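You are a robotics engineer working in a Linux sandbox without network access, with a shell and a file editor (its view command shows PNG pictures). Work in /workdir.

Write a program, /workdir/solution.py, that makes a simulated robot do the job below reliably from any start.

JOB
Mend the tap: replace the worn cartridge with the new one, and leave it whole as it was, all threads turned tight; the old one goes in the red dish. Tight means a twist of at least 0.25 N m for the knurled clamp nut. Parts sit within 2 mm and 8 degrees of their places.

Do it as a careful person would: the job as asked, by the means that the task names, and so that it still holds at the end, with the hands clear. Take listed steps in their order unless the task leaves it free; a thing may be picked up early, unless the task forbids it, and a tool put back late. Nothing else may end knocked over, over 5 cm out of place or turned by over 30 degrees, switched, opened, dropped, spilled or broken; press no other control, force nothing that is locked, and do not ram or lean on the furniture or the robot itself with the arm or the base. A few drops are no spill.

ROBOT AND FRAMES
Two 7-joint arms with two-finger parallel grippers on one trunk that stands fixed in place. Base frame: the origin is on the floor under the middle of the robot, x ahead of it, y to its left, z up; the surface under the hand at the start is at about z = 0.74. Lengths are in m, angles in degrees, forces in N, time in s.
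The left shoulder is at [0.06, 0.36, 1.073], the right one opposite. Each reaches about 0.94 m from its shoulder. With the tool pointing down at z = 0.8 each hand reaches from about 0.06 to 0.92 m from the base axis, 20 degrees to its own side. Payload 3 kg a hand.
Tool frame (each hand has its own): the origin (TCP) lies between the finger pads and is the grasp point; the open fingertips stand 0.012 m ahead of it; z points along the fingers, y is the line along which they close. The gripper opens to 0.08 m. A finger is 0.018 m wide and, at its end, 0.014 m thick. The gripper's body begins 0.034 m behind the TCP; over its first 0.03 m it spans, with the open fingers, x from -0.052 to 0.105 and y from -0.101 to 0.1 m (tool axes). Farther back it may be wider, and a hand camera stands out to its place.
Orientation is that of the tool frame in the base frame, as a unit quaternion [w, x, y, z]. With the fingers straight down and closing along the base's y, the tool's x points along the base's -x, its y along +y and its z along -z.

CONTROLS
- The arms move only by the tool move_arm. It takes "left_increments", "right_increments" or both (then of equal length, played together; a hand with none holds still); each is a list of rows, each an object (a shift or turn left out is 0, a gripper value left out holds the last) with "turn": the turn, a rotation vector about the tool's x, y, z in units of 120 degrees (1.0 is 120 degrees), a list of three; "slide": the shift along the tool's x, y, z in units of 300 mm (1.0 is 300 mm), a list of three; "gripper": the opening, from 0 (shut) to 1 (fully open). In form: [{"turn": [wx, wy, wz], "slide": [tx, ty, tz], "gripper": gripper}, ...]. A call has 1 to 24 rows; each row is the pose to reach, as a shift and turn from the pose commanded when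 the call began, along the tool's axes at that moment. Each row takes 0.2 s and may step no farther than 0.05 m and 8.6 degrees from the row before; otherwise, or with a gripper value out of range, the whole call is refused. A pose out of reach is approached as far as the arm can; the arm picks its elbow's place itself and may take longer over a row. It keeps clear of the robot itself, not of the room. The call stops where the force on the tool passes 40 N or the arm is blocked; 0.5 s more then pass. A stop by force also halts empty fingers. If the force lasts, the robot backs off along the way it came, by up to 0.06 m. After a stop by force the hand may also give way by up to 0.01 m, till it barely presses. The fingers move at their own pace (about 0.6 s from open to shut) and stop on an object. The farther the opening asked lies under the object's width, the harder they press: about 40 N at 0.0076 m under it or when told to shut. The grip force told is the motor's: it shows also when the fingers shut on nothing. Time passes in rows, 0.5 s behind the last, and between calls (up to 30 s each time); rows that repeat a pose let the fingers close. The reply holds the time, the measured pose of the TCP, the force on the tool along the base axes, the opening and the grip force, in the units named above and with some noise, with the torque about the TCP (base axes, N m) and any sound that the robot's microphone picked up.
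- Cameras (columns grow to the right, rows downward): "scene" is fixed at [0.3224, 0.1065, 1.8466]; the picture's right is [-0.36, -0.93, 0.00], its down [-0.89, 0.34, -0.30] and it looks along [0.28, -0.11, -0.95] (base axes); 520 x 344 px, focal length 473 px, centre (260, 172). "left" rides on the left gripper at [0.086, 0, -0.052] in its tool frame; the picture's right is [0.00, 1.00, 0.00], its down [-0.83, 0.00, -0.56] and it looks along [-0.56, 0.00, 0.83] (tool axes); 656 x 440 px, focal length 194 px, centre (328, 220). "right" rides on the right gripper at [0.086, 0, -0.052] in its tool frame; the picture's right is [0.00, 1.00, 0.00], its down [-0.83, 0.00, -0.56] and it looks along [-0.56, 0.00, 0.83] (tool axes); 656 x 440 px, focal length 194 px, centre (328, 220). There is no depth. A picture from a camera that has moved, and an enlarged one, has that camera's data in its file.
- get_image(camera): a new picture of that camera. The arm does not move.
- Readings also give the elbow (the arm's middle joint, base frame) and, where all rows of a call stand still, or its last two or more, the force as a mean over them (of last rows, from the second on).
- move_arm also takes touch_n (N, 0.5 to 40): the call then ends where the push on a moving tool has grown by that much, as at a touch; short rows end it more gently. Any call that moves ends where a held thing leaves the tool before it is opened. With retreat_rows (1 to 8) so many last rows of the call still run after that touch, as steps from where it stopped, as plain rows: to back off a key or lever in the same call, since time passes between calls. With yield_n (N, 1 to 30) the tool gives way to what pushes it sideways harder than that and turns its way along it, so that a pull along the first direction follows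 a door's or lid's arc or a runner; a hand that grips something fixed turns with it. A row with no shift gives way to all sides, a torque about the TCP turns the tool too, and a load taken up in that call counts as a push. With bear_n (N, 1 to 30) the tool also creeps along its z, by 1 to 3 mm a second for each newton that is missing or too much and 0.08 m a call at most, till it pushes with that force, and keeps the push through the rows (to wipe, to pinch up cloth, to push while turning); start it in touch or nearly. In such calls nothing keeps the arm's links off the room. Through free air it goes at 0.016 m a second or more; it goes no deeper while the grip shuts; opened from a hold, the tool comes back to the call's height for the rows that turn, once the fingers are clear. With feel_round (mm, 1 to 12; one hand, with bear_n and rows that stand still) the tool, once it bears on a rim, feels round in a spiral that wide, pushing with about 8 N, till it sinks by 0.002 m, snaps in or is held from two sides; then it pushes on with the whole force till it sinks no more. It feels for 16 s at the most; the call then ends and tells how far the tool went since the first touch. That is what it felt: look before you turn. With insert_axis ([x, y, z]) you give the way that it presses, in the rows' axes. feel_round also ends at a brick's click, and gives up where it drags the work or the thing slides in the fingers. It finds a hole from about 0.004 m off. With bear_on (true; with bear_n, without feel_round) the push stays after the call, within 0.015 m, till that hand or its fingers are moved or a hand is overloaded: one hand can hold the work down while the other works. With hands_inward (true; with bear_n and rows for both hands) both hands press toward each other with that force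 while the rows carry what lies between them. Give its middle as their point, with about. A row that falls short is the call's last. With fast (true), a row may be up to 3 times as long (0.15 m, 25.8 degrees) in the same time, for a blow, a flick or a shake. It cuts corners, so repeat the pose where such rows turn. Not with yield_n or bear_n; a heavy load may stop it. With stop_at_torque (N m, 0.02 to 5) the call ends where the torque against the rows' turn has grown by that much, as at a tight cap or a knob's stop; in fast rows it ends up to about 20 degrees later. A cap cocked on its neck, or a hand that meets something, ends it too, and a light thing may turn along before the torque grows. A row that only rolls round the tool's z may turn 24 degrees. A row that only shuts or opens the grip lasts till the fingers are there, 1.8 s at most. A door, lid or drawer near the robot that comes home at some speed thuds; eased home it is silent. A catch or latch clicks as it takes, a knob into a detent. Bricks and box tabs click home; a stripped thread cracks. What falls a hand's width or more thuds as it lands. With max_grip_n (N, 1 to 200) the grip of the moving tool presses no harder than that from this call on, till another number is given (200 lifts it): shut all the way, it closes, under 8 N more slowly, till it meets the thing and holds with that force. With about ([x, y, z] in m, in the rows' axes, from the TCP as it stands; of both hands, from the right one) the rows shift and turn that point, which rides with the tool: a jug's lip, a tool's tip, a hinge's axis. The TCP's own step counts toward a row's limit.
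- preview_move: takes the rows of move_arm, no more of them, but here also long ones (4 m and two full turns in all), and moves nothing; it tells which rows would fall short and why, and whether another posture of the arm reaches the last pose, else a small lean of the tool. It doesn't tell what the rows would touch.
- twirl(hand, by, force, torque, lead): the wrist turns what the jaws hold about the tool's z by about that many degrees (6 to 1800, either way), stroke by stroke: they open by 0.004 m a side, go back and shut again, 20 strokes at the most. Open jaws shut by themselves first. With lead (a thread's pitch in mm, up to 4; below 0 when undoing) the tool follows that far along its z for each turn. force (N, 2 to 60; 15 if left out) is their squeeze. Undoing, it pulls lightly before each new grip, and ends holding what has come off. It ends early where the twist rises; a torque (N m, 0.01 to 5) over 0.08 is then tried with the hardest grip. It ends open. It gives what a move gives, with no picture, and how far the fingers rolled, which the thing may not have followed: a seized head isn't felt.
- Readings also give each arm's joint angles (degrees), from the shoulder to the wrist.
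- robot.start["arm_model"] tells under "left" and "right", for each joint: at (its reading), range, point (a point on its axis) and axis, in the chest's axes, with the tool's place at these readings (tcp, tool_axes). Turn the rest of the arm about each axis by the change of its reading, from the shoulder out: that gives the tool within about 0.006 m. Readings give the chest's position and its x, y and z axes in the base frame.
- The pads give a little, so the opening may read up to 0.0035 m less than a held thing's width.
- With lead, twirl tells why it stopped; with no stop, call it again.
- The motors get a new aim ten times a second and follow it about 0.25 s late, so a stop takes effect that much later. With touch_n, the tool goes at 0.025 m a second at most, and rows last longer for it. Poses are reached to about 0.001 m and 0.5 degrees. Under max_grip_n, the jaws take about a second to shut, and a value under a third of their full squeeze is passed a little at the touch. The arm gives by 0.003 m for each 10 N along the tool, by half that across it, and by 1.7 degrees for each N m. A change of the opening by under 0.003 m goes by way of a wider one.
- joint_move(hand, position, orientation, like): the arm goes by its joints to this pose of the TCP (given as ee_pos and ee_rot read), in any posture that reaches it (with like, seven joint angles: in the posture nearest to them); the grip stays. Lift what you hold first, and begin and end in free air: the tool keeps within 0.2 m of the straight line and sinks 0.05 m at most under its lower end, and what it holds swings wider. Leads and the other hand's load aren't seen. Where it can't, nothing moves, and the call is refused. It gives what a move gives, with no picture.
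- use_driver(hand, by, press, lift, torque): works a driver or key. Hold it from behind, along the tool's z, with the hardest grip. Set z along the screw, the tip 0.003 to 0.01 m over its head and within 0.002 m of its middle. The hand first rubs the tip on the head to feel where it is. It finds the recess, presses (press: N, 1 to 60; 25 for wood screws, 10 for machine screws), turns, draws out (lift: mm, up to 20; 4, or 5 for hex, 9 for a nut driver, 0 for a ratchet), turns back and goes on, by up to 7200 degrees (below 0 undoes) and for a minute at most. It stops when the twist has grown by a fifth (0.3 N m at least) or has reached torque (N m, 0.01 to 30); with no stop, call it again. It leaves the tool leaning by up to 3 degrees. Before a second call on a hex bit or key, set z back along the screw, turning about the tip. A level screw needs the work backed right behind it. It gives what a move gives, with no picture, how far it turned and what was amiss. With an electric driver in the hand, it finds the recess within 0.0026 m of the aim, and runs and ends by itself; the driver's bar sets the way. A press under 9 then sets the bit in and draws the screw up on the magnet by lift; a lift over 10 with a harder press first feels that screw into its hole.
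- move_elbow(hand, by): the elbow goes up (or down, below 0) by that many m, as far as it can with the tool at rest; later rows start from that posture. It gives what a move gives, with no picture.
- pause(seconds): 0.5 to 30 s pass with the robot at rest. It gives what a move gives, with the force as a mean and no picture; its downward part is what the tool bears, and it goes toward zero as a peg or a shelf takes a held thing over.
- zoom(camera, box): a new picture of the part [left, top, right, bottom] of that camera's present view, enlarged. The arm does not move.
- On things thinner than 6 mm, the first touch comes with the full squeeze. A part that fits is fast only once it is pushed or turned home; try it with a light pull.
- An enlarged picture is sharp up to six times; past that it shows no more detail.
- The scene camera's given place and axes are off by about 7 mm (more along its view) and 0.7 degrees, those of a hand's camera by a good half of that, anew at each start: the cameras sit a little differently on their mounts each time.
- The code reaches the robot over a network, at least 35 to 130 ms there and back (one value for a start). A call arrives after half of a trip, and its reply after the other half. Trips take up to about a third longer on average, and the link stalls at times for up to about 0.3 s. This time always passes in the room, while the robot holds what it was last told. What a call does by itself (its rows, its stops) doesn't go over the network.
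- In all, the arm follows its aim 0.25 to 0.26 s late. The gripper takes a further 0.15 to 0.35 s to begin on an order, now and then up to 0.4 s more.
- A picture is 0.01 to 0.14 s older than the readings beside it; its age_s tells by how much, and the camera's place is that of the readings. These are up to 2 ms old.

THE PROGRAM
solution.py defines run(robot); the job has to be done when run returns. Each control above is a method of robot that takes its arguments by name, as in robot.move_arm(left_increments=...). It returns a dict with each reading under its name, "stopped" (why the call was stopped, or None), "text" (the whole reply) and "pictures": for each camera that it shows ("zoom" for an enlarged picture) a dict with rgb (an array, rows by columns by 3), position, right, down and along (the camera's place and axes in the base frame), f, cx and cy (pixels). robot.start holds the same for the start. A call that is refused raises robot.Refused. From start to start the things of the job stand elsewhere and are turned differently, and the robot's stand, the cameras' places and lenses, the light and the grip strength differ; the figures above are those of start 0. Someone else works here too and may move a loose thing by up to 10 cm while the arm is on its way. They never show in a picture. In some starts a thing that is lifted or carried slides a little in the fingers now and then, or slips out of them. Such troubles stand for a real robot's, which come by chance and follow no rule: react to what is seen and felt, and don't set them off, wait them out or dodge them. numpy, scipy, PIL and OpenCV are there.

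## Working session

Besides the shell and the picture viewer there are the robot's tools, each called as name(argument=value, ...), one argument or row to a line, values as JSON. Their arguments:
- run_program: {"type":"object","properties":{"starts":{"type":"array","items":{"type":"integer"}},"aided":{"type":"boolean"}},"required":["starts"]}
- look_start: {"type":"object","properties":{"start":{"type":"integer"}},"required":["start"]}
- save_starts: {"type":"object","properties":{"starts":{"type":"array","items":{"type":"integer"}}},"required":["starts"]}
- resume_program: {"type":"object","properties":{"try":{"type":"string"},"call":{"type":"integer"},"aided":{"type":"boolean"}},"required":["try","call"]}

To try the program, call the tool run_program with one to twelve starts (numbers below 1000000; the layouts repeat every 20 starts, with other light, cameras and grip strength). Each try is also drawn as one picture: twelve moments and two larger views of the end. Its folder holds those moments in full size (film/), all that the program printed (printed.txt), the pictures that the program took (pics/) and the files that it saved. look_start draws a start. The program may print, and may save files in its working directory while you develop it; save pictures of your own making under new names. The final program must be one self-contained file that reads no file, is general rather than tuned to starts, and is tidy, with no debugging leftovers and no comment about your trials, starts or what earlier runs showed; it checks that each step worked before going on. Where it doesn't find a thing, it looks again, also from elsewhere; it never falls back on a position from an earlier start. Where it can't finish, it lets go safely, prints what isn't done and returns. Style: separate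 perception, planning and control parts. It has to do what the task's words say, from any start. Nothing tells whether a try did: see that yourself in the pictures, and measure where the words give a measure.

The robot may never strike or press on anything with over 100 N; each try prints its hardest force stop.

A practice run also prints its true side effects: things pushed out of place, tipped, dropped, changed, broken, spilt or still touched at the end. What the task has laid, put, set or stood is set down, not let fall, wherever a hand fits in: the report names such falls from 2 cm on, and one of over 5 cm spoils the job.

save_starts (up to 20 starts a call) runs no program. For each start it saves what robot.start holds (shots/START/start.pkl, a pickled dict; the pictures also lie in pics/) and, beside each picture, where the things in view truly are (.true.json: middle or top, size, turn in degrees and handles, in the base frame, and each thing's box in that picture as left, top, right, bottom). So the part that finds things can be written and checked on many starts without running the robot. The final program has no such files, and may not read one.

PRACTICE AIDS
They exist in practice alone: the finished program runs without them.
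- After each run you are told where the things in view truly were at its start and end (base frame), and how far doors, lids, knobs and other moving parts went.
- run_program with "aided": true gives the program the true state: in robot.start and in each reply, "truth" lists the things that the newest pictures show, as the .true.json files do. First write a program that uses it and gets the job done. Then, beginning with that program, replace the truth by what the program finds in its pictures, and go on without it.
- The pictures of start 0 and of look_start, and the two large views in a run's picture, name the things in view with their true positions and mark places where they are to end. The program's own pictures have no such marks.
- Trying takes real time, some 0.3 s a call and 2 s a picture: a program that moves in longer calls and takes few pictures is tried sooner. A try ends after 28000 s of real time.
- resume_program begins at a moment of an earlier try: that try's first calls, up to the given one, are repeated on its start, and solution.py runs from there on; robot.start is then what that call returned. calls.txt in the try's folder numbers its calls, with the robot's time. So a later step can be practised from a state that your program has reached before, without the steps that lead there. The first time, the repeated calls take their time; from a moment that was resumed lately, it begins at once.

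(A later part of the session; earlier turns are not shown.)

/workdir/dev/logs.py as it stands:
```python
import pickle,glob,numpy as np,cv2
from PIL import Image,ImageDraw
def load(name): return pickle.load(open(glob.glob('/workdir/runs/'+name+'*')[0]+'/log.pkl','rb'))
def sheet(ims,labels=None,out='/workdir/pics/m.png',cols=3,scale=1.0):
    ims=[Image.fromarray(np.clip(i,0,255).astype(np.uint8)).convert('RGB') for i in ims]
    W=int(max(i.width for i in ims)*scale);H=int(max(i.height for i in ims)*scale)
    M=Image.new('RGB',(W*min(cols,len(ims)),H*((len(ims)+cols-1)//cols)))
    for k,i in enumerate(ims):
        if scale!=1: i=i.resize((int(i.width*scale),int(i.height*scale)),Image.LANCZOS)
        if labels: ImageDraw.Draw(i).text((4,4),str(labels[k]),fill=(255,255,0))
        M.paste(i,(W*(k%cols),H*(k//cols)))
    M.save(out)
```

```bash
cd /workdir && cat src/c_perception.py src/d_scene.py
```

```text
# ======================================================================================
# Perception: fitting the models to the edges in pictures
# ======================================================================================


MOUNT = frame((0.0864, 0, -0.0525), pitch=-34.2) @ frame(yaw=90)
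WOOD = np.array([0.19, 0.30])
FAINT, CLEAR = 0.21, 0.35


class View:
    """A picture of a hand's camera, with the oriented edges and the colours found in it."""

    DIRECTIONS = 12

    def __init__(self, picture, tool, mount, opening):
        self.rgb = np.asarray(picture["rgb"], np.float32)
        self.f, self.centre = picture["f"], np.array([picture["cx"], picture["cy"]]) - 0.5
        self.size = np.array(self.rgb.shape[1::-1])
        self.tool, self.mount, self.hand = tool, mount, gripper(round(opening / MM))
        self._maps = {}

    @property
    def eye(self):
        return apply(self.tool, self.mount[:3, 3])

    def project(self, points):
        local = apply(inverse(self.tool @ self.mount), points)
        return self.centre + self.f * local[..., :2] / np.maximum(local[..., 2:], 1e-3)

    def inside(self, pixels, border=3):
        return ((pixels > border) & (pixels < self.size - 1 - border)).all(axis=-1)

    def screened(self, points, others=()):
        hidden = np.zeros(points.shape[:-1], bool)
        for model, pose in [(self.hand, self.tool), *others]:
            back = inverse(pose)
            hidden |= model.hides(apply(back, points), apply(back, self.eye))
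        return hidden

    def pixels_per_metre(self, point):
        return self.f / max(apply(inverse(self.tool @ self.mount), point)[2], 0.02)

    def edges(self):
        """The picture's sharp edges: a search tree of their places, their normals' angles, their weights."""
        image = cv2.GaussianBlur(np.sqrt(self.rgb + 10), (0, 0), 1.0)
        image += image - image.mean(axis=2, keepdims=True)
        gx, gy = (cv2.Sobel(image, -1, *order, scale=1 / 8) for order in ((1, 0), (0, 1)))
        xx, xy, yy = ((a * b).sum(axis=2) for a, b in ((gx, gx), (gx, gy), (gy, gy)))
        angle = 0.5 * np.arctan2(cv2.GaussianBlur(2 * xy, (0, 0), 1.2), cv2.GaussianBlur(xx - yy, (0, 0), 1.2))
        c, s = np.cos(angle), np.sin(angle)
        strength = np.sqrt(np.maximum(xx * c * c + 2 * xy * c * s + yy * s * s, 0))
        v, u = np.indices(angle.shape, np.float32)
        far, before, after, beyond = (
            cv2.remap(strength, u + k * c, v + k * s, cv2.INTER_LINEAR, borderMode=cv2.BORDER_REPLICATE)
            for k in (-3, -1, 1, 3))
        sharpness = strength - np.minimum(far, beyond)
        peak = (strength >= before) & (strength > after) & (sharpness > max(0.04, 1.5 * np.median(strength)))
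        offset = 0.5 * (after - before)[peak] / (2 * strength - before - after)[peak]
        places = np.c_[u[peak] + offset * c[peak], v[peak] + offset * s[peak]]
        return cKDTree(places), angle[peak], 1 / (1 + (0.17 / sharpness[peak]) ** 2)

    def evidence(self, pixels, angles, slack):
        """How much more edge there is at these pixels in these directions than in others, within slack pixels."""
        if slack not in self._maps:
            tree, normals, weights = self.edges
            u, v = np.clip(tree.data.round().astype(int), 0, self.size - 1).T
            maps = np.zeros((self.DIRECTIONS, self.size[1] + 2, self.size[0] + 2), np.float32)
            disc = cv2.getStructuringElement(cv2.MORPH_ELLIPSE, (2 * slack + 1,) * 2)
            for k, layer in enumerate(maps):
                layer[v + 1, u + 1] = weights * np.cos(normals - k * np.pi / self.DIRECTIONS) ** 16
                layer[:] = cv2.GaussianBlur(cv2.dilate(layer, disc), (0, 0), 0.3 + 0.5 * slack)
            maps -= maps.mean(axis=0)
            maps[:, [0, -1]] = maps[:, :, [0, -1]] = 0
            self._maps[slack] = maps
        u, v = np.moveaxis(np.clip(pixels + 1.5, 0, self.size + 1).astype(int), -1, 0)
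        direction = np.round(angles * self.DIRECTIONS / np.pi).astype(int) % self.DIRECTIONS
        return self._maps[slack][direction, v, u]

    def sample(self, image, points):
        """The image's values where the points show; not a number outside it."""
        pixels = self.project(points)
        u, v = np.moveaxis(np.clip(pixels + 0.5, 0, self.size - 1).astype(int), -1, 0)
        return np.where(self.inside(pixels), image[v, u], np.nan)

    def colours(self):
        """Each pixel's tint (log ratios of red to green and green to blue) and lightness, as against the wood."""
        logs = np.log(cv2.GaussianBlur(self.rgb, (0, 0), 1.2) + 12)
        tints, lightness = -np.diff(logs, axis=2), logs.mean(axis=2)
        wood = WOOD
        for _ in range(4):
            apart = np.linalg.norm(tints - wood, axis=2)
            near = apart < apart.min() + 0.08
            wood = np.median(tints[near], axis=0)
        return tints - wood, lightness - np.median(lightness[near])

    def edge_image(self):
        tree, _, weights = self.edges
        image = np.zeros(self.rgb.shape[:2], np.float32)
        image[tuple(np.clip(tree.data.round().astype(int), 0, self.size - 1).T[::-1])] = weights
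        return image

    def likeness(self, tint):
        """How much each pixel suggests a thing of that tint; without one, any thing with sharp edges."""
        if tint is None:
            return cv2.GaussianBlur(self.edge_image, (0, 0), 2.5)
        tints, lightness = self.colours
        depth = tints @ tint / np.dot(tint, tint)
        aside = np.linalg.norm(tints - depth[..., None] * tint, axis=2) / np.linalg.norm(tint)
        misfit = 0.5 * (aside / 0.25) ** 2 + np.maximum(depth - 1.2, 0) + np.maximum(lightness, 0) / 0.08
        return np.clip(2.2 * depth - 1.2, 0, 1) * np.exp(-misfit)

    def table_wood(self):
        """The largest stretch of wood-coloured pixels that no sharp edge cuts."""
        along = WOOD / np.linalg.norm(WOOD)
        depth, hue = self.colours[0] @ along, self.colours[0] @ [along[1], -along[0]]
        wooden = (depth > -0.11) & (depth < 0.2) & (abs(hue) < 0.055)
        labels, _ = ndimage.label(ndimage.binary_erosion(wooden & (self.edge_image < 0.3), iterations=2))
        return ndimage.binary_dilation(labels == np.bincount(labels[labels > 0], minlength=2).argmax(), iterations=2)


class Outline:
    """The edges of a model that a view would show if the model stood at this pose."""

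    def __init__(self, view, model, pose, others=()):
        chosen = model.visible(apply(inverse(pose), view.eye))
        points = apply(pose, model.points[chosen])
        keep = view.inside(view.project(points)) & ~view.screened(points, others)
        chosen, points = chosen[keep], points[keep]
        self.view, self.local, self.pixels = view, model.points[chosen], view.project(points)
        ahead = points + model.tangents[chosen] @ pose[:3, :3].T * model.lengths[chosen, None]
        along = view.project(ahead) - self.pixels
        self.weights = np.linalg.norm(along, axis=1) * model.weights[chosen]
        self.angles = np.arctan2(along[:, 0], -along[:, 1])
        self.normals = np.c_[np.cos(self.angles), np.sin(self.angles)]

    def thinned(self, count):
        """Keep so many points, evenly spread by weight."""
        if len(self.weights) > count:
            running = np.cumsum(self.weights)
            chosen = np.searchsorted(running, (np.arange(count) + 0.5) * running[-1] / count)
            self.local, self.pixels, self.angles = self.local[chosen], self.pixels[chosen], self.angles[chosen]
            self.weights = np.full(count, running[-1] / count)
        return self

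    def support(self, pixels=None, slack=1):
        found = self.view.evidence(self.pixels if pixels is None else pixels, self.angles, slack)
        return found @ self.weights

    def match(self, spread):
        """Pair each point with the like-directed edges about spread pixels round it."""
        tree, angles, weights = self.view.edges
        _, near = tree.query(self.pixels, k=min(int(6 + 6 * spread), tree.n))
        gaps = tree.data[near] - self.pixels[:, None]
        pull = weights[near] * np.cos(angles[near] - self.angles[:, None]) ** 16
        pull *= np.exp(-0.5 * (gaps ** 2).sum(axis=2) / spread ** 2)
        share = pull ** 2 + 1e-12
        self.targets = self.pixels + (gaps * share[..., None]).sum(axis=1) / share.sum(axis=1)[:, None]
        self.trust = np.sqrt(pull.max(axis=1) * self.weights / 12) / spread

    def errors(self, pose):
        return ((self.view.project(apply(pose, self.local)) - self.targets) * self.normals).sum(axis=1) * self.trust


@dataclass
class Sighting:
    pose: np.ndarray
    score: float


def score(views, model, pose, others=()):
    outlines = [Outline(view, model, pose, others) for view in views]
    return sum(o.support() for o in outlines) / (sum(o.weights.sum() for o in outlines) + 40)


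def refine(views, model, guess, freedom, others=(), spreads=(3, 2, 1.5, 1, 1), anchor=None):
    """Draw the model onto the edges nearby; freedom tells how far it may shift and turn from the anchor."""
    pose, freedom = guess, np.asarray(freedom, float)
    anchor = guess if anchor is None else anchor
    free = np.flatnonzero(freedom)
    steps = np.diag(freedom)[free]
    for spread in spreads:
        outlines = [o for o in (Outline(view, model, pose, others) for view in views) if len(o.pixels)]
        if not outlines:
            break
        for outline in outlines:
            outline.match(spread)

        def errors(trial):
            return np.concatenate([*(o.errors(trial) for o in outlines), difference(trial, anchor)[free] / freedom[free]])

        now = errors(pose)
        slopes = np.array([(errors(nudged(pose, step * 0.01)) - now) / 0.01 for step in steps]).T
        pose = nudged(pose, np.linalg.lstsq(slopes, -now, rcond=None)[0] @ steps)
    return Sighting(pose, score(views, model, pose, others))


def scan(views, model, guesses, reach, others=(), slack=3, keep=4):
    """Slide each guess over a grid within reach (x, y, z); the best few distinct poses."""
    found = []
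    for guess in guesses:
        step = 1.2 * slack / max(view.pixels_per_metre(guess[:3, 3]) for view in views)
        axes = [np.arange(-int(r / step), int(r / step) + 1) * step for r in reach]
        shifts = np.stack(np.meshgrid(*axes, indexing="ij"), axis=-1)
        total, length = np.zeros(shifts.shape[:3]), 40
        for view in views:
            outline = Outline(view, model, guess, others).thinned(160)
            total += outline.support(view.project(apply(guess, outline.local) + shifts[..., None, :]), slack)
            length += outline.weights.sum()
        peaks = total >= ndimage.maximum_filter(total, 3)
        found += [(value / length, guess, shift) for value, shift in zip(total[peaks], shifts[peaks])]
    found.sort(key=lambda entry: -entry[0])
    return [shifted(guess, shift) for _, guess, shift in found[:keep]]


def locate(views, model, guesses, reach, freedom, others=(), slack=3, keep=4):
    poses = scan(views, model, guesses, reach, others, slack, keep)
    return max((refine(views, model, pose, freedom, others) for pose in poses), key=lambda seen: seen.score)



def fit_held(view, part, hold):
    """Where a part sits in the fingers, in the tool frame.

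    One view tells depth poorly, so a tilt or a shift across the fingers is believed only if it fits clearly better."""
    view = copy.copy(view)
    view.tool = np.eye(4)
    guesses = [nudged(hold, [0, 0, 3 * MM, 0, 0, spin]) for spin in ((-10, -5, 0, 5, 10) if part.period else (0,))]
    spin = 6 if part.period else 0
    straight = locate([view], part.model, guesses, (0, 0, 9 * MM), (0, 0.4 * MM, 5 * MM, 0.7, 0, spin), keep=5)
    askew = locate([view], part.model, guesses, (4 * MM, 0, 9 * MM), (2 * MM, 0.4 * MM, 5 * MM, 0.7, 3, spin), keep=5)
    return askew if askew.score > straight.score + 0.035 else straight


def calibrate(views, guess, loaded):
    """How the camera truly sits on its hand, from views of the tap and the (model, height) pairs on it.

    Returns the mount and the tap's sighting."""
    def load(pose):
        return [(model, shifted(pose, height * UP)) for model, height in loaded]

    turns = [nudged(guess, [0, 0, 0, 0, 0, yaw]) for yaw in (-3, 0, 3)]
    sightings = [locate([view], TAP.model, turns, (0.016, 0.016, 0.01), (0.01, 0.01, 0.01, 1, 1, 3)) for view in views]
    starts = [(view, seen.pose) for view, seen in zip(views, sightings) if seen.score > FAINT]
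    if len(starts) < 3:
        raise Trouble("the tap is not seen from enough sides")
    scales = np.array([6 * MM] * 3 + [0.6] * 3 + [0.02, 0.02, 3 * MM, 5])

    def settle(x):
        for view in views:
            view.mount = nudged(MOUNT, (x * scales)[:6])
        return nudged(guess, np.insert((x * scales)[6:], 3, [0, 0]))

    def errors(x):
        pose = settle(x)
        return np.concatenate([*(outline.errors(pose) for outline in outlines), x])

    solution = np.zeros(len(scales))
    for spread in (1, 3, 2, 1.2, 1):
        outlines = [Outline(view, TAP.model, pose, load(pose)) for view, pose in starts]
        for outline in outlines:
            outline.match(spread)
        solution = least_squares(errors, solution, loss="soft_l1").x
        tap = settle(solution)
        starts = [(view, tap) for view in views]
    return views[0].mount, Sighting(tap, score(views, TAP.model, tap, load(tap)))
# ======================================================================================
# Perception: what is known of the things on the table
# ======================================================================================

CELL = 0.01
CELLS = np.stack(np.meshgrid(np.arange(0.25, 1.15, CELL), np.arange(-0.8, 0.8, CELL), indexing="ij"), axis=-1)


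def cells_at(height):
    return np.dstack([CELLS, np.full(CELLS.shape[:2], height)])


def cell_of(points):
    return np.clip(np.round((points[..., :2] - CELLS[0, 0]) / CELL), 0, np.array(CELLS.shape[:2]) - 1).astype(int)


class Scene:
    """The last seen poses of the things, the parts that sit on the tap, and the rest of the table."""

    def __init__(self):
        self.height = 0.74
        self.loose, self.mounted = {}, [WORN, NUT, DOME, LEVER]
        self.top = np.ones(CELLS.shape[:2], bool)
        self.bare = self.top.copy()
        self.clutter = np.zeros((0, 3))

    def seat(self, part):
        return shifted(self.loose[TAP], part.seat * UP)

    def pose(self, thing):
        return self.seat(thing) if thing in self.mounted else self.loose.get(thing)

    def forget(self, thing):
        self.loose.pop(thing, None)
        self.mounted = [part for part in self.mounted if part is not thing]

    def others(self, *left_out):
        things = [*self.loose, *(self.mounted if TAP in self.loose else ())]
        return [(thing.model, self.pose(thing)) for thing in things if thing not in left_out]

    def obstacles(self, *left_out):
        """Points on all that stands on the table."""
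        return np.vstack([self.clutter, *(apply(pose, model.skin) for model, pose in self.others(*left_out))])

    def floor(self, point):
        """The height of what a thing would rest on at this point: the table, a pan or the tap's plate."""
        for thing, rise in ((TAP, 0.018), (DISH, 0.004), (TRAY, 0.004)):
            probe = [*point[:2], self.height + rise / 2]
            if thing in self.loose and thing.model.distance(apply(inverse(self.loose[thing]), probe)) < 0:
                return self.height + rise
        return self.height

    def on_tap(self, part):
        offset = self.pose(part)[:3, 3] - self.loose[TAP][:3, 3]
        return np.hypot(*offset[:2]) < 0.03 and offset[2] > 0.07

    def outline_table(self, views):
        """Find where the table's wood shows, and how far the table extends."""
        wood = [view.sample(view.table_wood, cells_at(self.height)) == 1 for view in views]
        self.bare = ndimage.binary_opening(np.any(wood, axis=0))
        if self.bare.sum() * CELL ** 2 < 0.1:
            raise Trouble("the table is not seen")
        outline = cv2.convexHull(np.argwhere(self.bare.T).astype(np.int32))
        self.top = cv2.fillConvexPoly(np.zeros(self.bare.shape, np.uint8), outline, 1) > 0

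    def carve_clutter(self, views):
        """Whatever else stands on the table reaches at most as high as no view shows wood behind it."""
        levels = np.stack([cells_at(self.height + rise) for rise in np.arange(0, 0.28, CELL)], axis=2)
        wood, strange = np.zeros(levels.shape[:3], bool), np.zeros(levels.shape[:2], bool)
        for view in views:
            seen = view.sample(view.table_wood, levels)
            known = ndimage.binary_dilation(view.screened(cells_at(self.height + 2 * MM), self.others()), iterations=2)
            wood |= seen == 1
            strange |= (seen[..., 0] == 0) & ~known
        standing = ndimage.binary_opening(ndimage.binary_erosion(self.top, iterations=3) & strange & ~wood[..., 0])
        self.clutter = levels[np.logical_and.accumulate(~wood, axis=2) & standing[..., None]]

    def hints(self, view, thing, tint, area):
        """The places in the area where the picture suggests the thing, the likeliest first."""
        points = cells_at(self.height + 0.015)
        interest = np.nan_to_num(view.sample(view.likeness(tint), points)) * (area & self.top & ~view.screened(points))
        interest[tuple(cell_of(self.clutter).T)] = 0
        size = thing.model.size[:2].min()
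        interest = ndimage.gaussian_filter(interest, size / 3 / CELL)
        while interest.max() > 0.005:
            place = CELLS[np.unravel_index(interest.argmax(), interest.shape)]
            interest[np.abs(CELLS - place).max(axis=2) < 0.04 + size / 3] = 0
            yield np.r_[place, self.floor(place)]

    def fit_around(self, view, thing, place, reach, fallen):
        """The best fit of the thing as it might rest near the place."""
        guesses = [shifted(rest, place) for rest in resting_poses(thing, fallen)]
        freedom = (0.01, 0.01, 0, 0, 0, 6 if thing.period or fallen else 0)
        seen = locate([view], thing.model, guesses, (reach, reach, 0), freedom, self.others(thing), slack=4, keep=6)
        step = self.floor(apply(seen.pose, thing.model.middle)) - place[2]
        if step:
            ray = seen.pose[:3, 3] - view.eye
            seen = refine([view], thing.model, shifted(seen.pose, ray * step / ray[2]), freedom, self.others(thing))
        return seen

    def fit_again(self, view, thing, others=()):
        """The fit of the thing close to where it is thought to be."""
        pose = self.pose(thing)
        period = 0 if thing is TAP or thing in self.mounted or tilt_of(pose) > 30 else thing.period
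        guesses = [nudged(pose, [0, 0, 0, 0, 0, yaw]) for yaw in np.arange(0, period or 1, 10)]
        freedom = (4 * MM, 4 * MM, 0, 0, 0, 5 if thing.period else 0)
        return locate([view], thing.model, guesses, (0.012, 0.012, 0), freedom, [*self.others(thing), *others], keep=6)

    def fit_on_tap(self, view, part):
        """The fit of the part on its seat, or stuck above it."""
        seat = self.seat(part)
        turns = (-8, 0, 8) if part.period else (0,)
        guesses = [nudged(seat, [0, 0, part.draw / 2, 0, 0, turn]) for turn in turns]
        freedom = (0.8 * MM, 0.8 * MM, 5 * MM, 1, 1, 5 if part.period else 0)
        return locate([view], part.model, guesses, (MM, MM, part.draw / 2 + 3 * MM), freedom, self.others(part))
```

```bash
cd /workdir && cat src/e_planning.py src/f_control.py
```

```text
# ======================================================================================
# Planning: which hand takes a part how, and where it sets it down
# ======================================================================================

SIDES = {"left": 1, "right": -1}
ARM_LENGTH = 0.705
WRIST_RANGE = 145
TRAVEL_HEIGHT = 0.225
ROOM = 0.02


def shoulder(side):
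    return np.array([0.06, 0.36 * SIDES[side], 1.073])


def easy_yaw(side, position):
    """The hand's yaw at this position with its wrist in the middle of its range."""
    x, y, _ = position - shoulder(side)
    return np.degrees(np.arctan2(y, x)) - 45 * SIDES[side]


def stretch(side, tool):
    """How much of its length the arm needs to bring its wrist joint to where this pose wants it."""
    x, y, z = apply(inverse(backed(tool, 0.21)), shoulder(side))
    return np.hypot(np.hypot(x, y) - 0.088, z) / ARM_LENGTH


def within_reach(side, tool):
    """The pose, drawn towards the shoulder as far as is needed."""
    inward = (shoulder(side) - tool[:3, 3]) * [1, 1, 0]
    poses = (shifted(tool, share * inward) for share in np.arange(0, 1, 0.005))
    return next((pose for pose in poses if stretch(side, pose) <= 1), tool)


def strain(side, tool):
    """How awkward the pose is for the arm; infinite where it cannot get there."""
    length = stretch(side, tool)
    wrist = abs(wrap(tool_angles(tool)[0] - easy_yaw(side, tool[:3, 3]))) / WRIST_RANGE
    return np.inf if max(length, wrist) > 1 else length ** 4 + 0.5 * wrist ** 2


def crowding(model, poses, obstacles):
    """By how much the model's solids lack room to the obstacles at the worst of these poses."""
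    near = obstacles[flat_distance(obstacles, poses[0][:3, 3]) < 0.2]
    local = np.vstack([apply(inverse(pose), near) for pose in poses])
    return sum(max(0, 1 - solid.distance(local).min(initial=ROOM) / ROOM) ** 2 for solid in model.solids)


def hand_cost(side, tool, part, obstacles, floor):
    """The cost of having the open hand come down to this pose."""
    cost = strain(side, tool)
    hand = gripper(round(part.opening / MM))
    if np.isinf(cost) or apply(tool, hand.corners)[:, 2].min() < floor - MM:
        return np.inf
    return cost + 6 * crowding(hand, [backed(tool, back) for back in (0, 0.04, 0.08)], obstacles)


def is_plain(hold):
    """Whether the hand holds the part from above its top, as fitting it needs."""
    return tilt_of(hold) > 172


def grips(part):
    """The hand's poses on a part, in the part's frame, each with its cost."""
    for spin, lean in itertools.product(range(0, 360, 15), (0, -20, 20)):
        askew = abs(wrap(spin, 180))
        if part is not LEVER or askew <= 30:
            tool = frame(part.grip * UP, spin, pitch=180 + lean)
            yield tool, (0.3 * askew / 90 if part.period else 0) + (3 if lean else 0)


def seatings(scene, part, side, hold):
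    """The hand's poses that put the held part on its seat, each with its cost."""
    for turn in range(0, 360, part.period or 15):
        tool = scene.seat(part) @ frame(yaw=turn) @ inverse(hold)
        yield strain(side, tool), tool


def cheapest(options, what):
    cost, *choice = min(options, key=lambda option: option[0], default=(np.inf,))
    if np.isinf(cost):
        raise Trouble(f"no hand can {what}")
    return choice


def plan_grip(scene, part, sides, onward):
    """The hand and its pose on the part; onward(side, hold) tells whether the hand could go on from there."""
    pose = scene.pose(part)
    obstacles = scene.obstacles(part, *([TAP, *scene.mounted] if scene.on_tap(part) else []))
    options = []
    for side, (grip, cost) in itertools.product(sides, grips(part)):
        cost += hand_cost(side, pose @ grip, part, obstacles, scene.height)
        if np.isfinite(cost):
            options.append((cost + (0 if onward(side, inverse(grip)) else 3), side, grip))
    return cheapest(options, f"get hold of the {part.name}")


def plan_seating(scene, part, side, hold):
    return cheapest(seatings(scene, part, side, hold), f"bring the {part.name} to the tap")[0]


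def plan_setting(scene, part, side, hold, places):
    """The pose in which to set the held part down at the best of the places, given with their costs."""
    obstacles, options = scene.obstacles(part), []
    for (cost, place), yaw in itertools.product(places, range(0, 360, 20)):
        pose = frame(place, yaw)
        cost += hand_cost(side, pose @ inverse(hold), part, obstacles, scene.height)
        if np.isfinite(cost):
            overhang = not scene.top[tuple(cell_of(apply(pose, part.model.corners)).T)].all()
            options.append((cost + 6 * crowding(part.model, [pose], obstacles) + 3 * overhang, pose))
    return cheapest(options, f"set the {part.name} down")[0]


def parking_places(scene, part, sides):
    """The best few places on bare table that these hands reach: roomy, away from tall things, near the tap."""
    obstacles = scene.obstacles(part)
    low, tall = scene.bare.copy(), np.ones_like(scene.bare)
    low[tuple(cell_of(obstacles).T)] = False
    tall[tuple(cell_of(obstacles[obstacles[:, 2] > scene.height + 0.04]).T)] = False
    room, headroom, inland = (ndimage.distance_transform_edt(np.pad(free, 1))[1:-1, 1:-1] * CELL
                              for free in (low, tall, scene.top))
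    costs = (12 * np.maximum(0.08 - room, 0) + 6 * np.maximum(0.16 - headroom, 0) + 8 * np.maximum(0.13 - inland, 0)
             + flat_distance(CELLS, scene.loose[TAP][:3, 3]))
    for side in sides:
        costs += 10 * np.maximum(flat_distance(CELLS, shoulder(side)) - 0.67, 0)
    costs[room < 0.045] = np.inf
    for _ in range(4):
        best = np.unravel_index(costs.argmin(), costs.shape)
        yield costs[best] * 3, np.r_[CELLS[best], scene.height]
        costs[flat_distance(CELLS, CELLS[best]) < 0.04] = np.inf


def plan_route(scene, side, start, goal):
    """The poses that lead up, over the things on the table and to above the goal."""
    way = np.linspace(start[:3, 3], goal[:3, 3], 12)
    passed = scene.clutter[flat_distance(scene.clutter[:, None], way).min(axis=1) < 0.07]
    height = max(scene.height + TRAVEL_HEIGHT, passed[:, 2].max(initial=0) + 0.02)
    rise = [at_height(start, height)] if start[2, 3] < height - 0.005 else []
    return [within_reach(side, pose) for pose in (*rise, at_height(goal, max(height, goal[2, 3])))]


def calibration_poses(side, tap):
    """Poses that show the tap from all round, some leaning and some off to a side."""
    for turn, lean, ahead, aside in ((-110, 0, 0.04, 0.05), (-50, -24, 0.02, 0), (15, 20, -0.06, 0),
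                                     (70, 0, -0.04, -0.05), (125, -22, 0, 0.03)):
        yaw = easy_yaw(side, tap[:3, 3]) + turn
        position = tap[:3, 3] + ahead * heading(yaw) + aside * heading(yaw + 90) + 0.265 * UP
        yield within_reach(side, tool_pose(position, yaw, lean * heading(yaw - 90)[:2]))


def lookout(side, turn=0):
    return tool_pose((0.49, 0.25 * SIDES[side], 1.15), turn)


def lookouts(scene, side, place):
    """Hands, poses and areas for a search: round the place from three sides if one is given, then everywhere."""
    for turn in (0, 110, -110) if place is not None else ():
        yaw = easy_yaw(side, place) + turn
        pose = tool_pose(np.r_[place[:2], scene.height + 0.3] - 0.04 * heading(yaw), yaw)
        yield side, within_reach(side, pose), flat_distance(CELLS, place) < 0.22
    for turn, looker in itertools.product((0, 50, -50), sorted(SIDES, key=lambda other: other != side)):
        yield looker, lookout(looker, turn), scene.top


def rest_pose(side):
    return tool_pose((0.42, 0.45 * SIDES[side], 1.15), 0)


# ======================================================================================
# Control: the arms, their fingers and their cameras
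# ======================================================================================


class Link:
    """The robot's controls and its latest readings."""

    def __init__(self, robot):
        self.robot, self.readings, self.sounds = robot, dict(robot.start), ""

    def call(self, control, **arguments):
        try:
            reply = getattr(self.robot, control)(**arguments)
        except self.robot.Refused as refusal:
            raise Trouble(f"the robot refused {control} ({refusal})") from refusal
        self.readings.update(reply)
        self.sounds += reply.get("heard") or ""
        return reply


class Hand:
    """One arm. Its rows count from the pose last commanded, which aim keeps track of."""

    def __init__(self, link, side):
        self.link, self.side, self.mount = link, side, MOUNT
        self.part, self.hold = None, None
        self.resync()

    def read(self, name):
        return self.link.readings[f"{self.side}_{name}"]

    @property
    def pose(self):
        pose = frame(self.read("ee_pos"))
        pose[:3, :3] = Rotation.from_quat(np.roll(self.read("ee_rot"), -1)).as_matrix()
        return pose

    @property
    def width(self):
        return self.read("gripper_width")

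    def load(self):
        return [(self.part.model, self.pose @ self.hold)] if self.part else []

    def resync(self):
        self.aim, self.doubt = self.pose, 1.0

    def play(self, poses, opening=None, **options):
        """Run through the poses in one call."""
        rows = []
        for pose in poses:
            step = difference(inverse(self.aim) @ pose, np.eye(4))
            rows.append({"slide": list(step[:3] / 0.3), "turn": list(step[3:] / 120)})
            if opening is not None:
                rows[-1]["gripper"] = opening / 0.08
        reply = self.link.call("move_arm", **{f"{self.side}_increments": rows}, **options)
        self.doubt += (4 * np.linalg.norm(poses[-1][:3, 3] - self.aim[:3, 3])) ** 2
        self.aim = poses[-1]
        if reply["stopped"] or "bear_n" in options or self.shortfall() > 0.008:
            self.resync()
        if self.part and ("left the tool" in (reply["stopped"] or "") or self.width < self.part.width - 0.006):
            self.release()
            raise Trouble("it slipped out of the fingers")
        return reply

    def shortfall(self):
        return np.linalg.norm(self.pose[:3, 3] - self.aim[:3, 3])

    def move(self, goal, step=0.045, **options):
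        """Go straight to the goal and ease in; tells whether a touch ended the move."""
        yaw, lean = tool_angles(goal)
        middle = easy_yaw(self.side, goal[:3, 3])
        end = np.r_[goal[:3, 3], middle + wrap(yaw - middle), lean]
        while True:
            yaw, lean = tool_angles(self.aim)
            by_joint = easy_yaw(self.side, self.aim[:3, 3]) + SIDES[self.side] * (45 + self.read("joint angles")[6])
            start = np.r_[self.aim[:3, 3], by_joint + wrap(yaw - by_joint), lean]
            if flat_distance(end, start) < 0.03 and abs(wrap(end[3] - start[3])) < 30:
                end[3] = start[3] + wrap(end[3] - start[3])
            change = end - start
            length = max(np.linalg.norm(change[:3]), np.linalg.norm(change[3:]) * step / 7.5, 1e-6)
            count = int(np.ceil(length / step))
            shares = [row / count for row in range(1, min(count, 20) + 1)]
            if count <= 20:
                shares[-1:] = [1 - rest / length for rest in (0.02, 0.008, 0.002) if rest < 0.7 * length / count] + [1, 1]
            poses = [tool_pose(row[:3], row[3], row[4:]) for row in start + np.outer(shares, change)]
            reply = self.play(poses, **options)
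            if reply["stopped"] and "touch_n" in options:
                return True
            if reply["stopped"] or np.linalg.norm(self.pose[:3, 3] - poses[-1][:3, 3]) > 0.015:
                raise Trouble(f"the {self.side} arm did not get to its goal")
            if count <= 20:
                self.correct_aim(length)
                return False

    def correct_aim(self, length):
        """Readings are noisy and sums of rows drift: after a free move, weigh one against the other."""
        if length > 0.0015 and np.linalg.norm(self.read("wrist_force")) < 2.5:
            gain = (self.doubt + 0.01) / (self.doubt + 1.01)
            self.aim, self.doubt = nudged(self.aim, gain * difference(self.pose, self.aim)), gain

    def set_fingers(self, opening):
        self.link.call("move_arm", **{f"{self.side}_increments": [{"gripper": opening / 0.08}]})

    def grasp(self, part, hold):
        """Close no further than a firm grip needs, so that the fingers catch nothing else if the part slips."""
        self.set_fingers(part.width - 0.009)
        if abs(self.width - part.width) > 0.004:
            self.set_fingers(part.opening)
            raise Trouble("the fingers did not close on it")
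        self.part, self.hold = part, shifted(hold, [0, -apply(hold, part.grip * UP)[1], 0])

    def release(self):
        part, self.part = self.part, None
        self.set_fingers(part.opening)

    def feel_in(self):
        """Press gently and feel round till what is held sinks into its place."""
        self.play([self.aim] * 3, bear_n=8, feel_round=3)

    def twirl(self, **arguments):
        reply = self.link.call("twirl", hand=self.side, force=20, **arguments)
        self.resync()
        return reply

    def look(self, point=None, size=None):
        """A picture of the hand's camera: whole, or enlarged to show so many m around the point."""
        if point is None:
            picture = self.link.call("get_image", camera=self.side)["pictures"][self.side]
        else:
            whole = self.link.robot.start["pictures"][self.side]
            limits = np.array(whole["rgb"].shape[1::-1], float)
            x, y, depth = apply(inverse(self.pose @ self.mount), point)
            scale = whole["f"] / max(depth, 0.02)
            half = limits / 2 * np.clip(scale * size / limits[1], 1 / 6, 1)
            middle = np.clip([whole["cx"] + scale * x, whole["cy"] + scale * y], half, limits - half)
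            box = [*map(float, middle - half), *map(float, middle + half)]
            picture = self.link.call("zoom", camera=self.side, box=box)["pictures"]["zoom"]
        return View(picture, self.pose, self.mount, self.width)
```

```bash
cd /workdir && cat src/g_job.py; cat dev/base.py dev/tail.py dev/build.sh
```

```text
# ======================================================================================
# The job
# ======================================================================================

ATTEMPTS = 7
SEATED = 1.5 * MM
THREAD_START = 8.5 * MM
TORQUES = (0.4, 0.4, 0.4, 0.32)


class Job:
    """Each step starts from what is known of the scene, so that it can be begun anew after a mishap."""

    def __init__(self, robot):
        self.link, self.scene = Link(robot), Scene()
        self.hands = {side: Hand(self.link, side) for side in SIDES}
        self.hand = self.hands["right"]

    def steps(self):
        return [("look the table over", self.survey),
                *((f"take the {part.name} off", functools.partial(self.put_aside, part)) for part in (LEVER, DOME, NUT)),
                ("put the worn cartridge in the red dish", self.discard),
                *((f"fit the {part.name}", functools.partial(self.fit, part)) for part in (NEW, NUT, DOME, LEVER)),
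                ("check the work and clear the hands", self.finish)]

    # ---- going and looking

    def travel(self, side, goal):
        """Bring this hand over the goal, with the other one out of its way."""
        for other in self.hands.values():
            resting = flat_distance(other.pose[:3, 3], rest_pose(other.side)[:3, 3]) < 0.02
            if other.side != side and not resting and flat_distance(other.pose[:3, 3], goal[:3, 3]) < 0.45:
                self.follow_route(other, rest_pose(other.side))
        self.hand = self.hands[side]
        self.follow_route(self.hand, goal)

    def follow_route(self, hand, goal):
        for pose in plan_route(self.scene, hand.side, hand.aim, goal):
            if np.linalg.norm(difference(pose, hand.aim) / [MM, MM, MM, 1, 1, 1]) > 1:
                hand.move(pose)

    def rise(self):
        self.follow_route(self.hand, self.hand.aim)

    def overviews(self):
        views = []
        for side in SIDES:
            self.travel(side, lookout(side))
            views.append(self.hand.look())
        self.scene.outline_table(views)
        return views

    def closeup(self, thing, pose, margin=0.03):
        return self.hand.look(apply(pose, thing.model.middle), 0.8 * np.linalg.norm(thing.model.size) + margin)

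    def inspect(self, thing):
        """Look whether the thing is where it is thought to be, and note its exact pose."""
        scene = self.scene
        seen = scene.fit_again(self.closeup(thing, scene.pose(thing)), thing, self.hand.load())
        if seen.score < FAINT:
            scene.forget(thing)
            raise Trouble(f"the {thing.name} is not where it was")
        if thing not in scene.mounted:
            scene.loose[thing] = seen.pose
        return seen.pose

    def inspect_on_tap(self, part):
        """Look whether the part is on the tap, and note whether it is seated."""
        scene = self.scene
        seen = scene.fit_on_tap(self.closeup(part, shifted(scene.seat(part), 0.01 * UP), 0.05), part)
        scene.forget(part)
        if seen.score > FAINT:
            offset = difference(seen.pose, scene.seat(part))
            if offset[2] < SEATED and tilt_of(seen.pose) < 2.5 and (not part.period or abs(offset[5]) < 6):
                scene.mounted.append(part)
            else:
                scene.loose[part] = seen.pose
        return part in scene.mounted

    def find(self, thing, side=None):
        """The thing's pose. If that is not known, search: with the given hand from afar, else first round the hand."""
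        scene, fallen = self.scene, isinstance(thing, Part) and side is None
        place = None if side else self.hand.pose[:3, 3]
        for looker, pose, area in lookouts(scene, side or self.hand.side, place):
            if scene.pose(thing) is not None:
                break
            self.travel(looker, pose)
            best = self.search_area(thing, area, fallen)
            if best and best.score > FAINT + 0.04:
                scene.loose[thing] = best.pose
        if scene.pose(thing) is None:
            raise Trouble(f"the {thing.name} is not found")
        return scene.pose(thing)

    def search_area(self, thing, area, fallen):
        """The best sighting in enlarged pictures of the places that the whole picture hints at."""
        view, best = self.hand.look(), None
        reach = 0.035 + thing.model.size[:2].min() / 3
        for tint in dict.fromkeys([thing.tint, None] if fallen else [thing.tint]):
            for place in itertools.islice(self.scene.hints(view, thing, tint, area), 6):
                closeup = self.hand.look(place + thing.model.middle[2] * UP, 2 * reach + thing.model.size.max())
                seen = self.scene.fit_around(closeup, thing, place, reach, fallen)
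                if seen.score > CLEAR:
                    return seen
                best = seen if best is None or seen.score > best.score else best
        return best

    def survey(self):
        scene = self.scene
        self.overviews()
        self.find(TAP, "right")
        for side in ("right", "left"):
            views = []
            for pose in calibration_poses(side, scene.loose[TAP]):
                self.travel(side, pose)
                views.append(self.closeup(TAP, scene.loose[TAP], 0))
            loaded = [(part.model, part.seat) for part in scene.mounted]
            guess = scene.loose.pop(TAP)
            self.hand.mount, seen = calibrate(views, guess, loaded)
            if seen.score < FAINT:
                raise Trouble("the views of the tap do not agree")
            scene.loose[TAP], scene.height = seen.pose, seen.pose[2, 3]
        views = self.overviews()
        self.find(DISH, "right")
        self.find(TRAY, "left")
        self.find(NEW, "left")
        scene.carve_clutter(views)

    # ---- taking and setting down

    def take(self, part, onward=lambda side, hold: True):
        """Have the part in the hand, held so that onward(side, hold) agrees; set it down in between if need be."""
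        for _ in range(3):
            if self.hand.part is not part:
                self.pick(part, onward)
            if onward(self.hand.side, self.hand.hold):
                return
            self.park(SIDES)
        raise Trouble(f"the {part.name} cannot be held as is needed")

    def pick(self, part, onward):
        scene = self.scene
        self.find(TAP)
        self.find(part)
        side, grip = plan_grip(scene, part, SIDES, onward)
        self.travel(side, backed(scene.pose(part) @ grip, 0.04))
        hand, on_tap = self.hand, scene.on_tap(part)
        self.inspect(TAP if part in scene.mounted else part)
        side, grip = plan_grip(scene, part, [side], onward)
        tool = scene.pose(part) @ grip
        self.travel(side, backed(tool, 0.04))
        hand.move(backed(tool, 0.04), opening=part.opening)
        if hand.move(tool, step=0.005, touch_n=5) and np.linalg.norm(hand.pose[:3, 3] - tool[:3, 3]) > 0.004:
            self.rise()
            scene.forget(part)
            raise Trouble("the fingers met something on their way down")
        pose = self.inspect(part)
        miss = difference(inverse(hand.pose) @ pose @ grip, np.eye(4))
        if max(abs(miss[:2])) > 1.5 * MM or abs(miss[5]) > 4:
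            hand.move(at_height(pose @ grip, hand.aim[2, 3]), step=0.003, touch_n=5)
        hold = inverse(hand.pose) @ pose
        if part is NUT and on_tap and pose[2, 3] < scene.seat(part)[2, 3] + THREAD_START:
            self.unscrew()
        hand.grasp(part, hold)
        scene.forget(part)
        if hand.move(shifted(hand.aim, (part.draw if on_tap else 0.02) * UP), step=0.004, touch_n=15):
            hand.release()
            raise Trouble("it does not come free")
        self.rise()

    def measure_hold(self):
        """Note where the part sits in the fingers; tells whether that could be seen."""
        hand = self.hand
        seen = fit_held(self.closeup(hand.part, hand.pose @ hand.hold), hand.part, hand.hold)
        if seen.score > FAINT:
            hand.hold = seen.pose
        return seen.score > FAINT

    def set_down(self, pose, into=None):
        """Lower the held part till it stands at the pose, let go, and look that it stays."""
        hand, part = self.hand, self.hand.part
        self.travel(hand.side, pose @ inverse(hand.hold))
        hand.move(shifted(pose @ inverse(hand.hold), 0.02 * UP))
        self.measure_hold()
        if into:
            self.inspect(into)
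        tool = pose @ inverse(hand.hold)
        hand.move(shifted(tool, 0.008 * UP), step=0.005, touch_n=3)
        if not hand.move(shifted(tool, -0.008 * UP), step=0.002, touch_n=3) or hand.pose[2, 3] > tool[2, 3] + 0.006:
            raise Trouble("it did not come to rest where the table is")
        self.scene.loose[part] = pose
        hand.release()
        self.rise()
        self.inspect(part)

    def park(self, sides):
        hand = self.hand
        places = list(parking_places(self.scene, hand.part, sides))
        self.set_down(plan_setting(self.scene, hand.part, hand.side, hand.hold, places))

    def put_aside(self, part):
        self.take(part)
        self.park([self.hand.side])

    def discard(self):
        scene = self.scene

        def plan(side, hold):
            return plan_setting(scene, WORN, side, hold, [(0, scene.loose[DISH][:3, 3] + 4 * MM * UP)])

        self.find(DISH)
        self.take(WORN, lambda side, hold: stretch(side, scene.loose[DISH] @ inverse(hold)) <= 1)
        self.travel(self.hand.side, plan(self.hand.side, self.hand.hold) @ inverse(self.hand.hold))
        self.inspect(DISH)
        self.set_down(plan(self.hand.side, self.hand.hold), into=DISH)
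        self.check_dish()

    def check_dish(self):
        middle = apply(self.scene.pose(WORN), WORN.model.middle)
        if np.abs(apply(inverse(self.inspect(DISH)), middle)[:2]).max() > 0.04:
            raise Trouble("the worn cartridge is not in the dish")

    # ---- work at the tap

    def unscrew(self):
        for _ in range(4):
            if "come off" in self.hand.twirl(by=-1500, lead=-2)["text"]:
                return
        self.scene.forget(NUT)
        raise Trouble("the nut does not come off its thread")

    def fit(self, part):
        scene = self.scene

        def can_seat(side, hold):
            return is_plain(hold) and any(np.isfinite(cost) for cost, _ in seatings(scene, part, side, hold))

        self.find(TAP)
        self.take(part, can_seat)
        if not (self.seat() or self.seat()):
            self.park([self.hand.side])
            raise Trouble("it does not go onto its seat")
        self.hand.release()
        fast = part is not NUT or self.screw_on()
        if not self.inspect_on_tap(part):
            raise Trouble("it is not seen on its seat")
        if not fast:
            raise Trouble("it does not get tight")
        self.rise()

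    def seat(self):
        """Bring the held part onto its seat, or the nut onto its thread; tells whether it got there."""
        scene, hand, part = self.scene, self.hand, self.hand.part
        self.travel(hand.side, plan_seating(scene, part, hand.side, hand.hold))
        self.inspect(TAP)
        for _ in range(3):
            hold = hand.hold
            hand.move(shifted(plan_seating(scene, part, hand.side, hold), (part.draw + 0.006) * UP))
            if not self.measure_hold():
                return False
            change = difference(hand.hold, hold)
            if max(abs(change[:2])) < 0.8 * MM and max(abs(change[3:])) < 1.5:
                break
        tool = plan_seating(scene, part, hand.side, hand.hold)
        self.link.sounds = ""

        def arrived():
            gap = hand.pose[2, 3] - tool[2, 3]
            return gap < (THREAD_START if part is NUT else 2 * MM) and (part is not LEVER or "snap" in self.link.sounds)

        hand.move(shifted(tool, -0.006 * UP), step=0.003, touch_n=4)
        for _ in range(2):
            if not arrived():
                hand.feel_in()
        return arrived()

    def face_nut(self, rise):
        """Put the open fingers squarely round the nut, with the wrist in the middle of its range."""
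        position = self.scene.seat(NUT)[:3, 3] + (NUT.grip + rise) * UP
        self.hand.move(tool_pose(position, easy_yaw(self.hand.side, position)), opening=NUT.opening)

    def screw_on(self):
        """Run the nut down till the twist has risen to one of the torques, which are all well over what is asked."""
        self.face_nut(0.005)
        tight = any("rose" in self.hand.twirl(by=1500, lead=2, torque=torque)["text"] for torque in TORQUES)
        self.face_nut(0)
        return tight

    def finish(self):
        self.travel(self.hand.side, tool_pose(self.find(DISH)[:3, 3], easy_yaw(self.hand.side, self.find(DISH)[:3, 3])))
        try:
            self.inspect(WORN)
            self.check_dish()
        except Trouble:
            self.discard()
        self.withdraw()

    def withdraw(self):
        for side in SIDES:
            self.travel(side, rest_pose(side))

    def give_up(self):
        """Set down what is held and clear the hands, as far as that goes."""
        for action in ([lambda: self.park([self.hand.side])] * 2 if self.hand.part else []) + [self.withdraw]:
            try:
                action()
            except Trouble as trouble:
                print(f"While letting go: {trouble}.")


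def run(robot):
    job = Job(robot)
    steps = job.steps()
    for index, (name, step) in enumerate(steps):
        for _ in range(ATTEMPTS):
            try:
                step()
                break
            except Trouble as trouble:
                print(f"Trying to {name}: {trouble}.")
        else:
            job.give_up()
            print("Not done: " + "; ".join(name for name, _ in steps[index:]) + ".")
            return
    print("The tap is mended.")
import os; os.environ["OPENBLAS_NUM_THREADS"]="1"
import sys,time,json; sys.path.insert(0,'/workdir/dev')
from logs import *
np.set_printoptions(precision=3,suppress=True,linewidth=170)
for _f in sorted(glob.glob('/workdir/src/*.py')): exec(compile(open(_f).read(),_f,'exec'))
RUNS=['024_start1','024_start2']+[f'026_start{i}' for i in range(3,9)]
def draw(view,items,k=1):
    im=cv2.resize(view.rgb,None,fx=k,fy=k,interpolation=cv2.INTER_CUBIC).clip(0,255).astype(np.uint8)
    for it in items:
        o=Outline(view,*it)
        for p in o.pixels: 
            q=((p+0.5)*k-0.5).round().astype(int); im[q[1]:q[1]+1+(k>0.9),q[0]:q[0]+1+(k>0.9)]=(0,255,0)
    return im
NAMES={LEVER:'tap lever',DOME:'chrome dome cover',NUT:'knurled clamp nut',WORN:'worn cartridge',NEW:'new cartridge',TAP:'mixer tap',DISH:'red dish',TRAY:'grey parts tray'}
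SHORT=dict(lever=LEVER,dome=DOME,nut=NUT,old=WORN,new=NEW)
def true_pose(T,n):
    t=T[NAMES[n]]; p=np.array(t['centre']); p[2]=t['foot_top_z'][0]
    if n is LEVER: p-=0.0345*heading(t['yaw'])
    if n is TAP: p-=0.0275*heading(t['yaw'])
    return frame(p,t['yaw'])
CAL=pickle.load(open('/workdir/dev/cal.pkl','rb'))
def tool(e):
    T=frame(e['pos']); T[:3,:3]=e['rot']; return T
def V(e,C=np.eye(4)): return View(e['pic'],tool(e),MOUNT@C,e['width'])
def start_views(s):
    d=pickle.load(open(f'/workdir/shots/{s}/start.pkl','rb')); T={}
    for f in glob.glob(f'/workdir/shots/{s}/pics/*.true.json'):
        j=json.load(open(f)); j=j if isinstance(j,list) else j.get('things',j)
        for t in j: T[t['name']]=t
    out=[]
    for h in('left','right'):
        w,x,y,z=d[h+'_ee_rot']; P=frame(d[h+'_ee_pos']); P[:3,:3]=Rotation.from_quat([x,y,z,w]).as_matrix()
        out.append(View(d['pictures'][h],P,MOUNT,d[h+'_gripper_width']))
    return out,T
THINGS={t.name:t for t in NAMES}
def loadn(name): return pickle.load(open(glob.glob('/workdir/runs/'+name+'*')[0]+'/log.pkl','rb'))
def VN(e): return View(dict(rgb=cv2.imdecode(e['jpg'],1),f=e['f'],cx=e['c'][0],cy=e['c'][1]),e['tool'],e['mount'],e['width'])
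def scene_of(e,D=None):
    S=Scene(); S.loose={THINGS[k]:v for k,v in e['loose'].items()}; S.mounted=[THINGS[k] for k in e['mounted']]; S.height=e['height']
    if D: S.top,S.bare,S.clutter=D['top'],D['bare'],D['clutter']
    return S


# ---- dev logging
import pickle as _pk, time as _tm, traceback as _tb, sys as _sys
np.set_printoptions(precision=4,suppress=True,linewidth=170)
_LOG=[]; _N=[0]; _J=[None]; _TRUTH={}
_NAMES={LEVER:'tap lever',DOME:'chrome dome cover',NUT:'knurled clamp nut',WORN:'worn cartridge',NEW:'new cartridge',TAP:'mixer tap',DISH:'red dish',TRAY:'grey parts tray'}
_call=Link.call
def _c(self,control,**k):
    _N[0]+=1; r=_call(self,control,**k)
    for t in r.get('truth') or []: _TRUTH[t['name']]=t
    st=r.get('stopped'); side=_J[0].hand.side; fn=_sys._getframe(1).f_code.co_name
    if r.get('heard') or (st and 'as much as' not in st) or control=='twirl' or 'bear_n' in k or 'stop_at_torque' in k or 'touch_n' in k or fn=='set_fingers':
        print(f"      #{_N[0]} t={r['t']:.0f} {control if control!='move_arm' else fn} {[x for x in k if 'incr' not in x]} p={r[side+'_ee_pos']} F={r[side+'_wrist_force']} Tz={r[side+'_ft_torque'][2]} w={r[side+'_gripper_width']} g={r[side+'_grasp_force']} {r.get('heard') or ''} {(st or '')[:110]} {r.get('fingers rolled','')}")
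    return r
Link.call=_c
def _wrap(owner,name):
    f=getattr(owner,name) if owner else globals()[name]
    def g(*a,**k):
        t0=_tm.time(); r=f(*a,**k)
        th=next(x for x in a if isinstance(x,Thing)); v=next(x for x in a if isinstance(x,View))
        pose=v.tool@r.pose if name=='fit_held' else r.pose; extra=''
        if name=='fit_held': d=difference(r.pose,a[2]); extra=f'change {(d[:3]*1000).round(1)} {d[3:].round(1)} hold {(r.pose[:3,3]*1000).round(1)}'
        if name=='fit_on_tap': extra=f'gap {(difference(r.pose,a[0].seat(th))[:3]*1000).round(1)}'
        t=_TRUTH.get(_NAMES[th])
        if t: extra+=f" err {((apply(pose,th.model.middle)-t['centre'])*1000).round(1)} tyaw {t['yaw']} ttilt {t['tilt']}"
        print(f"   #{_N[0]} {name} {th.name} s={r.score:.2f} p={pose[:3,3]} yaw={yaw_of(pose):.1f} tilt={tilt_of(pose):.1f} {extra} ({_tm.time()-t0:.1f}s)")
        _LOG[-1].update(kind=name,thing=th.name,pose=pose,score=r.score)
        return r
    setattr(owner,name,g) if owner else globals().__setitem__(name,g)
for _n in [n for n in dir(Scene) if n.startswith('fit_')]: _wrap(Scene,_n)
_wrap(None,'fit_held')
_look=Hand.look
def _l(self,*a,**k):
    v=_look(self,*a,**k); S=_J[0].scene
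    _LOG.append(dict(call=_N[0],side=self.side,jpg=cv2.imencode('.png',v.rgb.astype(np.uint8))[1],f=v.f,c=v.centre+.5,tool=v.tool,mount=v.mount,width=self.width,truth=dict(_TRUTH),
        loose={t.name:p for t,p in S.loose.items()},mounted=[t.name for t in S.mounted],held=(self.part.name,self.hold) if self.part else None,height=S.height))
    return v
Hand.look=_l
_cal=calibrate
def calibrate(*a):
    m,s=_cal(*a); print(f'   calibrate s={s.score:.2f} mount',(difference(m,MOUNT)*[1e3,1e3,1e3,1,1,1]).round(2),'tap',s.pose[:3,3],round(yaw_of(s.pose),2)); return m,s
def _trace(name):
    f=getattr(Job,name)
    def g(self,*a,**k):
        print(f"#{_N[0]} t={self.link.readings['t']:.0f} {name}",[x.name for x in a if isinstance(x,Thing)],self.hand.side); return f(self,*a,**k)
    setattr(Job,name,g)
for _n in ('pick','park','discard','fit','seat','finish'): _trace(_n)
_init=Job.__init__
def _i(self,robot): _J[0]=self; _init(self,robot)
Job.__init__=_i
_run=run
def run(robot):
    try: _run(robot)
    except Exception: _tb.print_exc(file=_sys.stdout)
    finally:
        S=_J[0].scene; _pk.dump(dict(log=_LOG,top=S.top,bare=S.bare,clutter=S.clutter),open('log.pkl','wb'))
#!/bin/bash
# build.sh [tail files...]
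cd /workdir; cat src/*.py "$@" > solution.py; python -c "import ast;ast.parse(open('solution.py').read())"; wc -l solution.py
```

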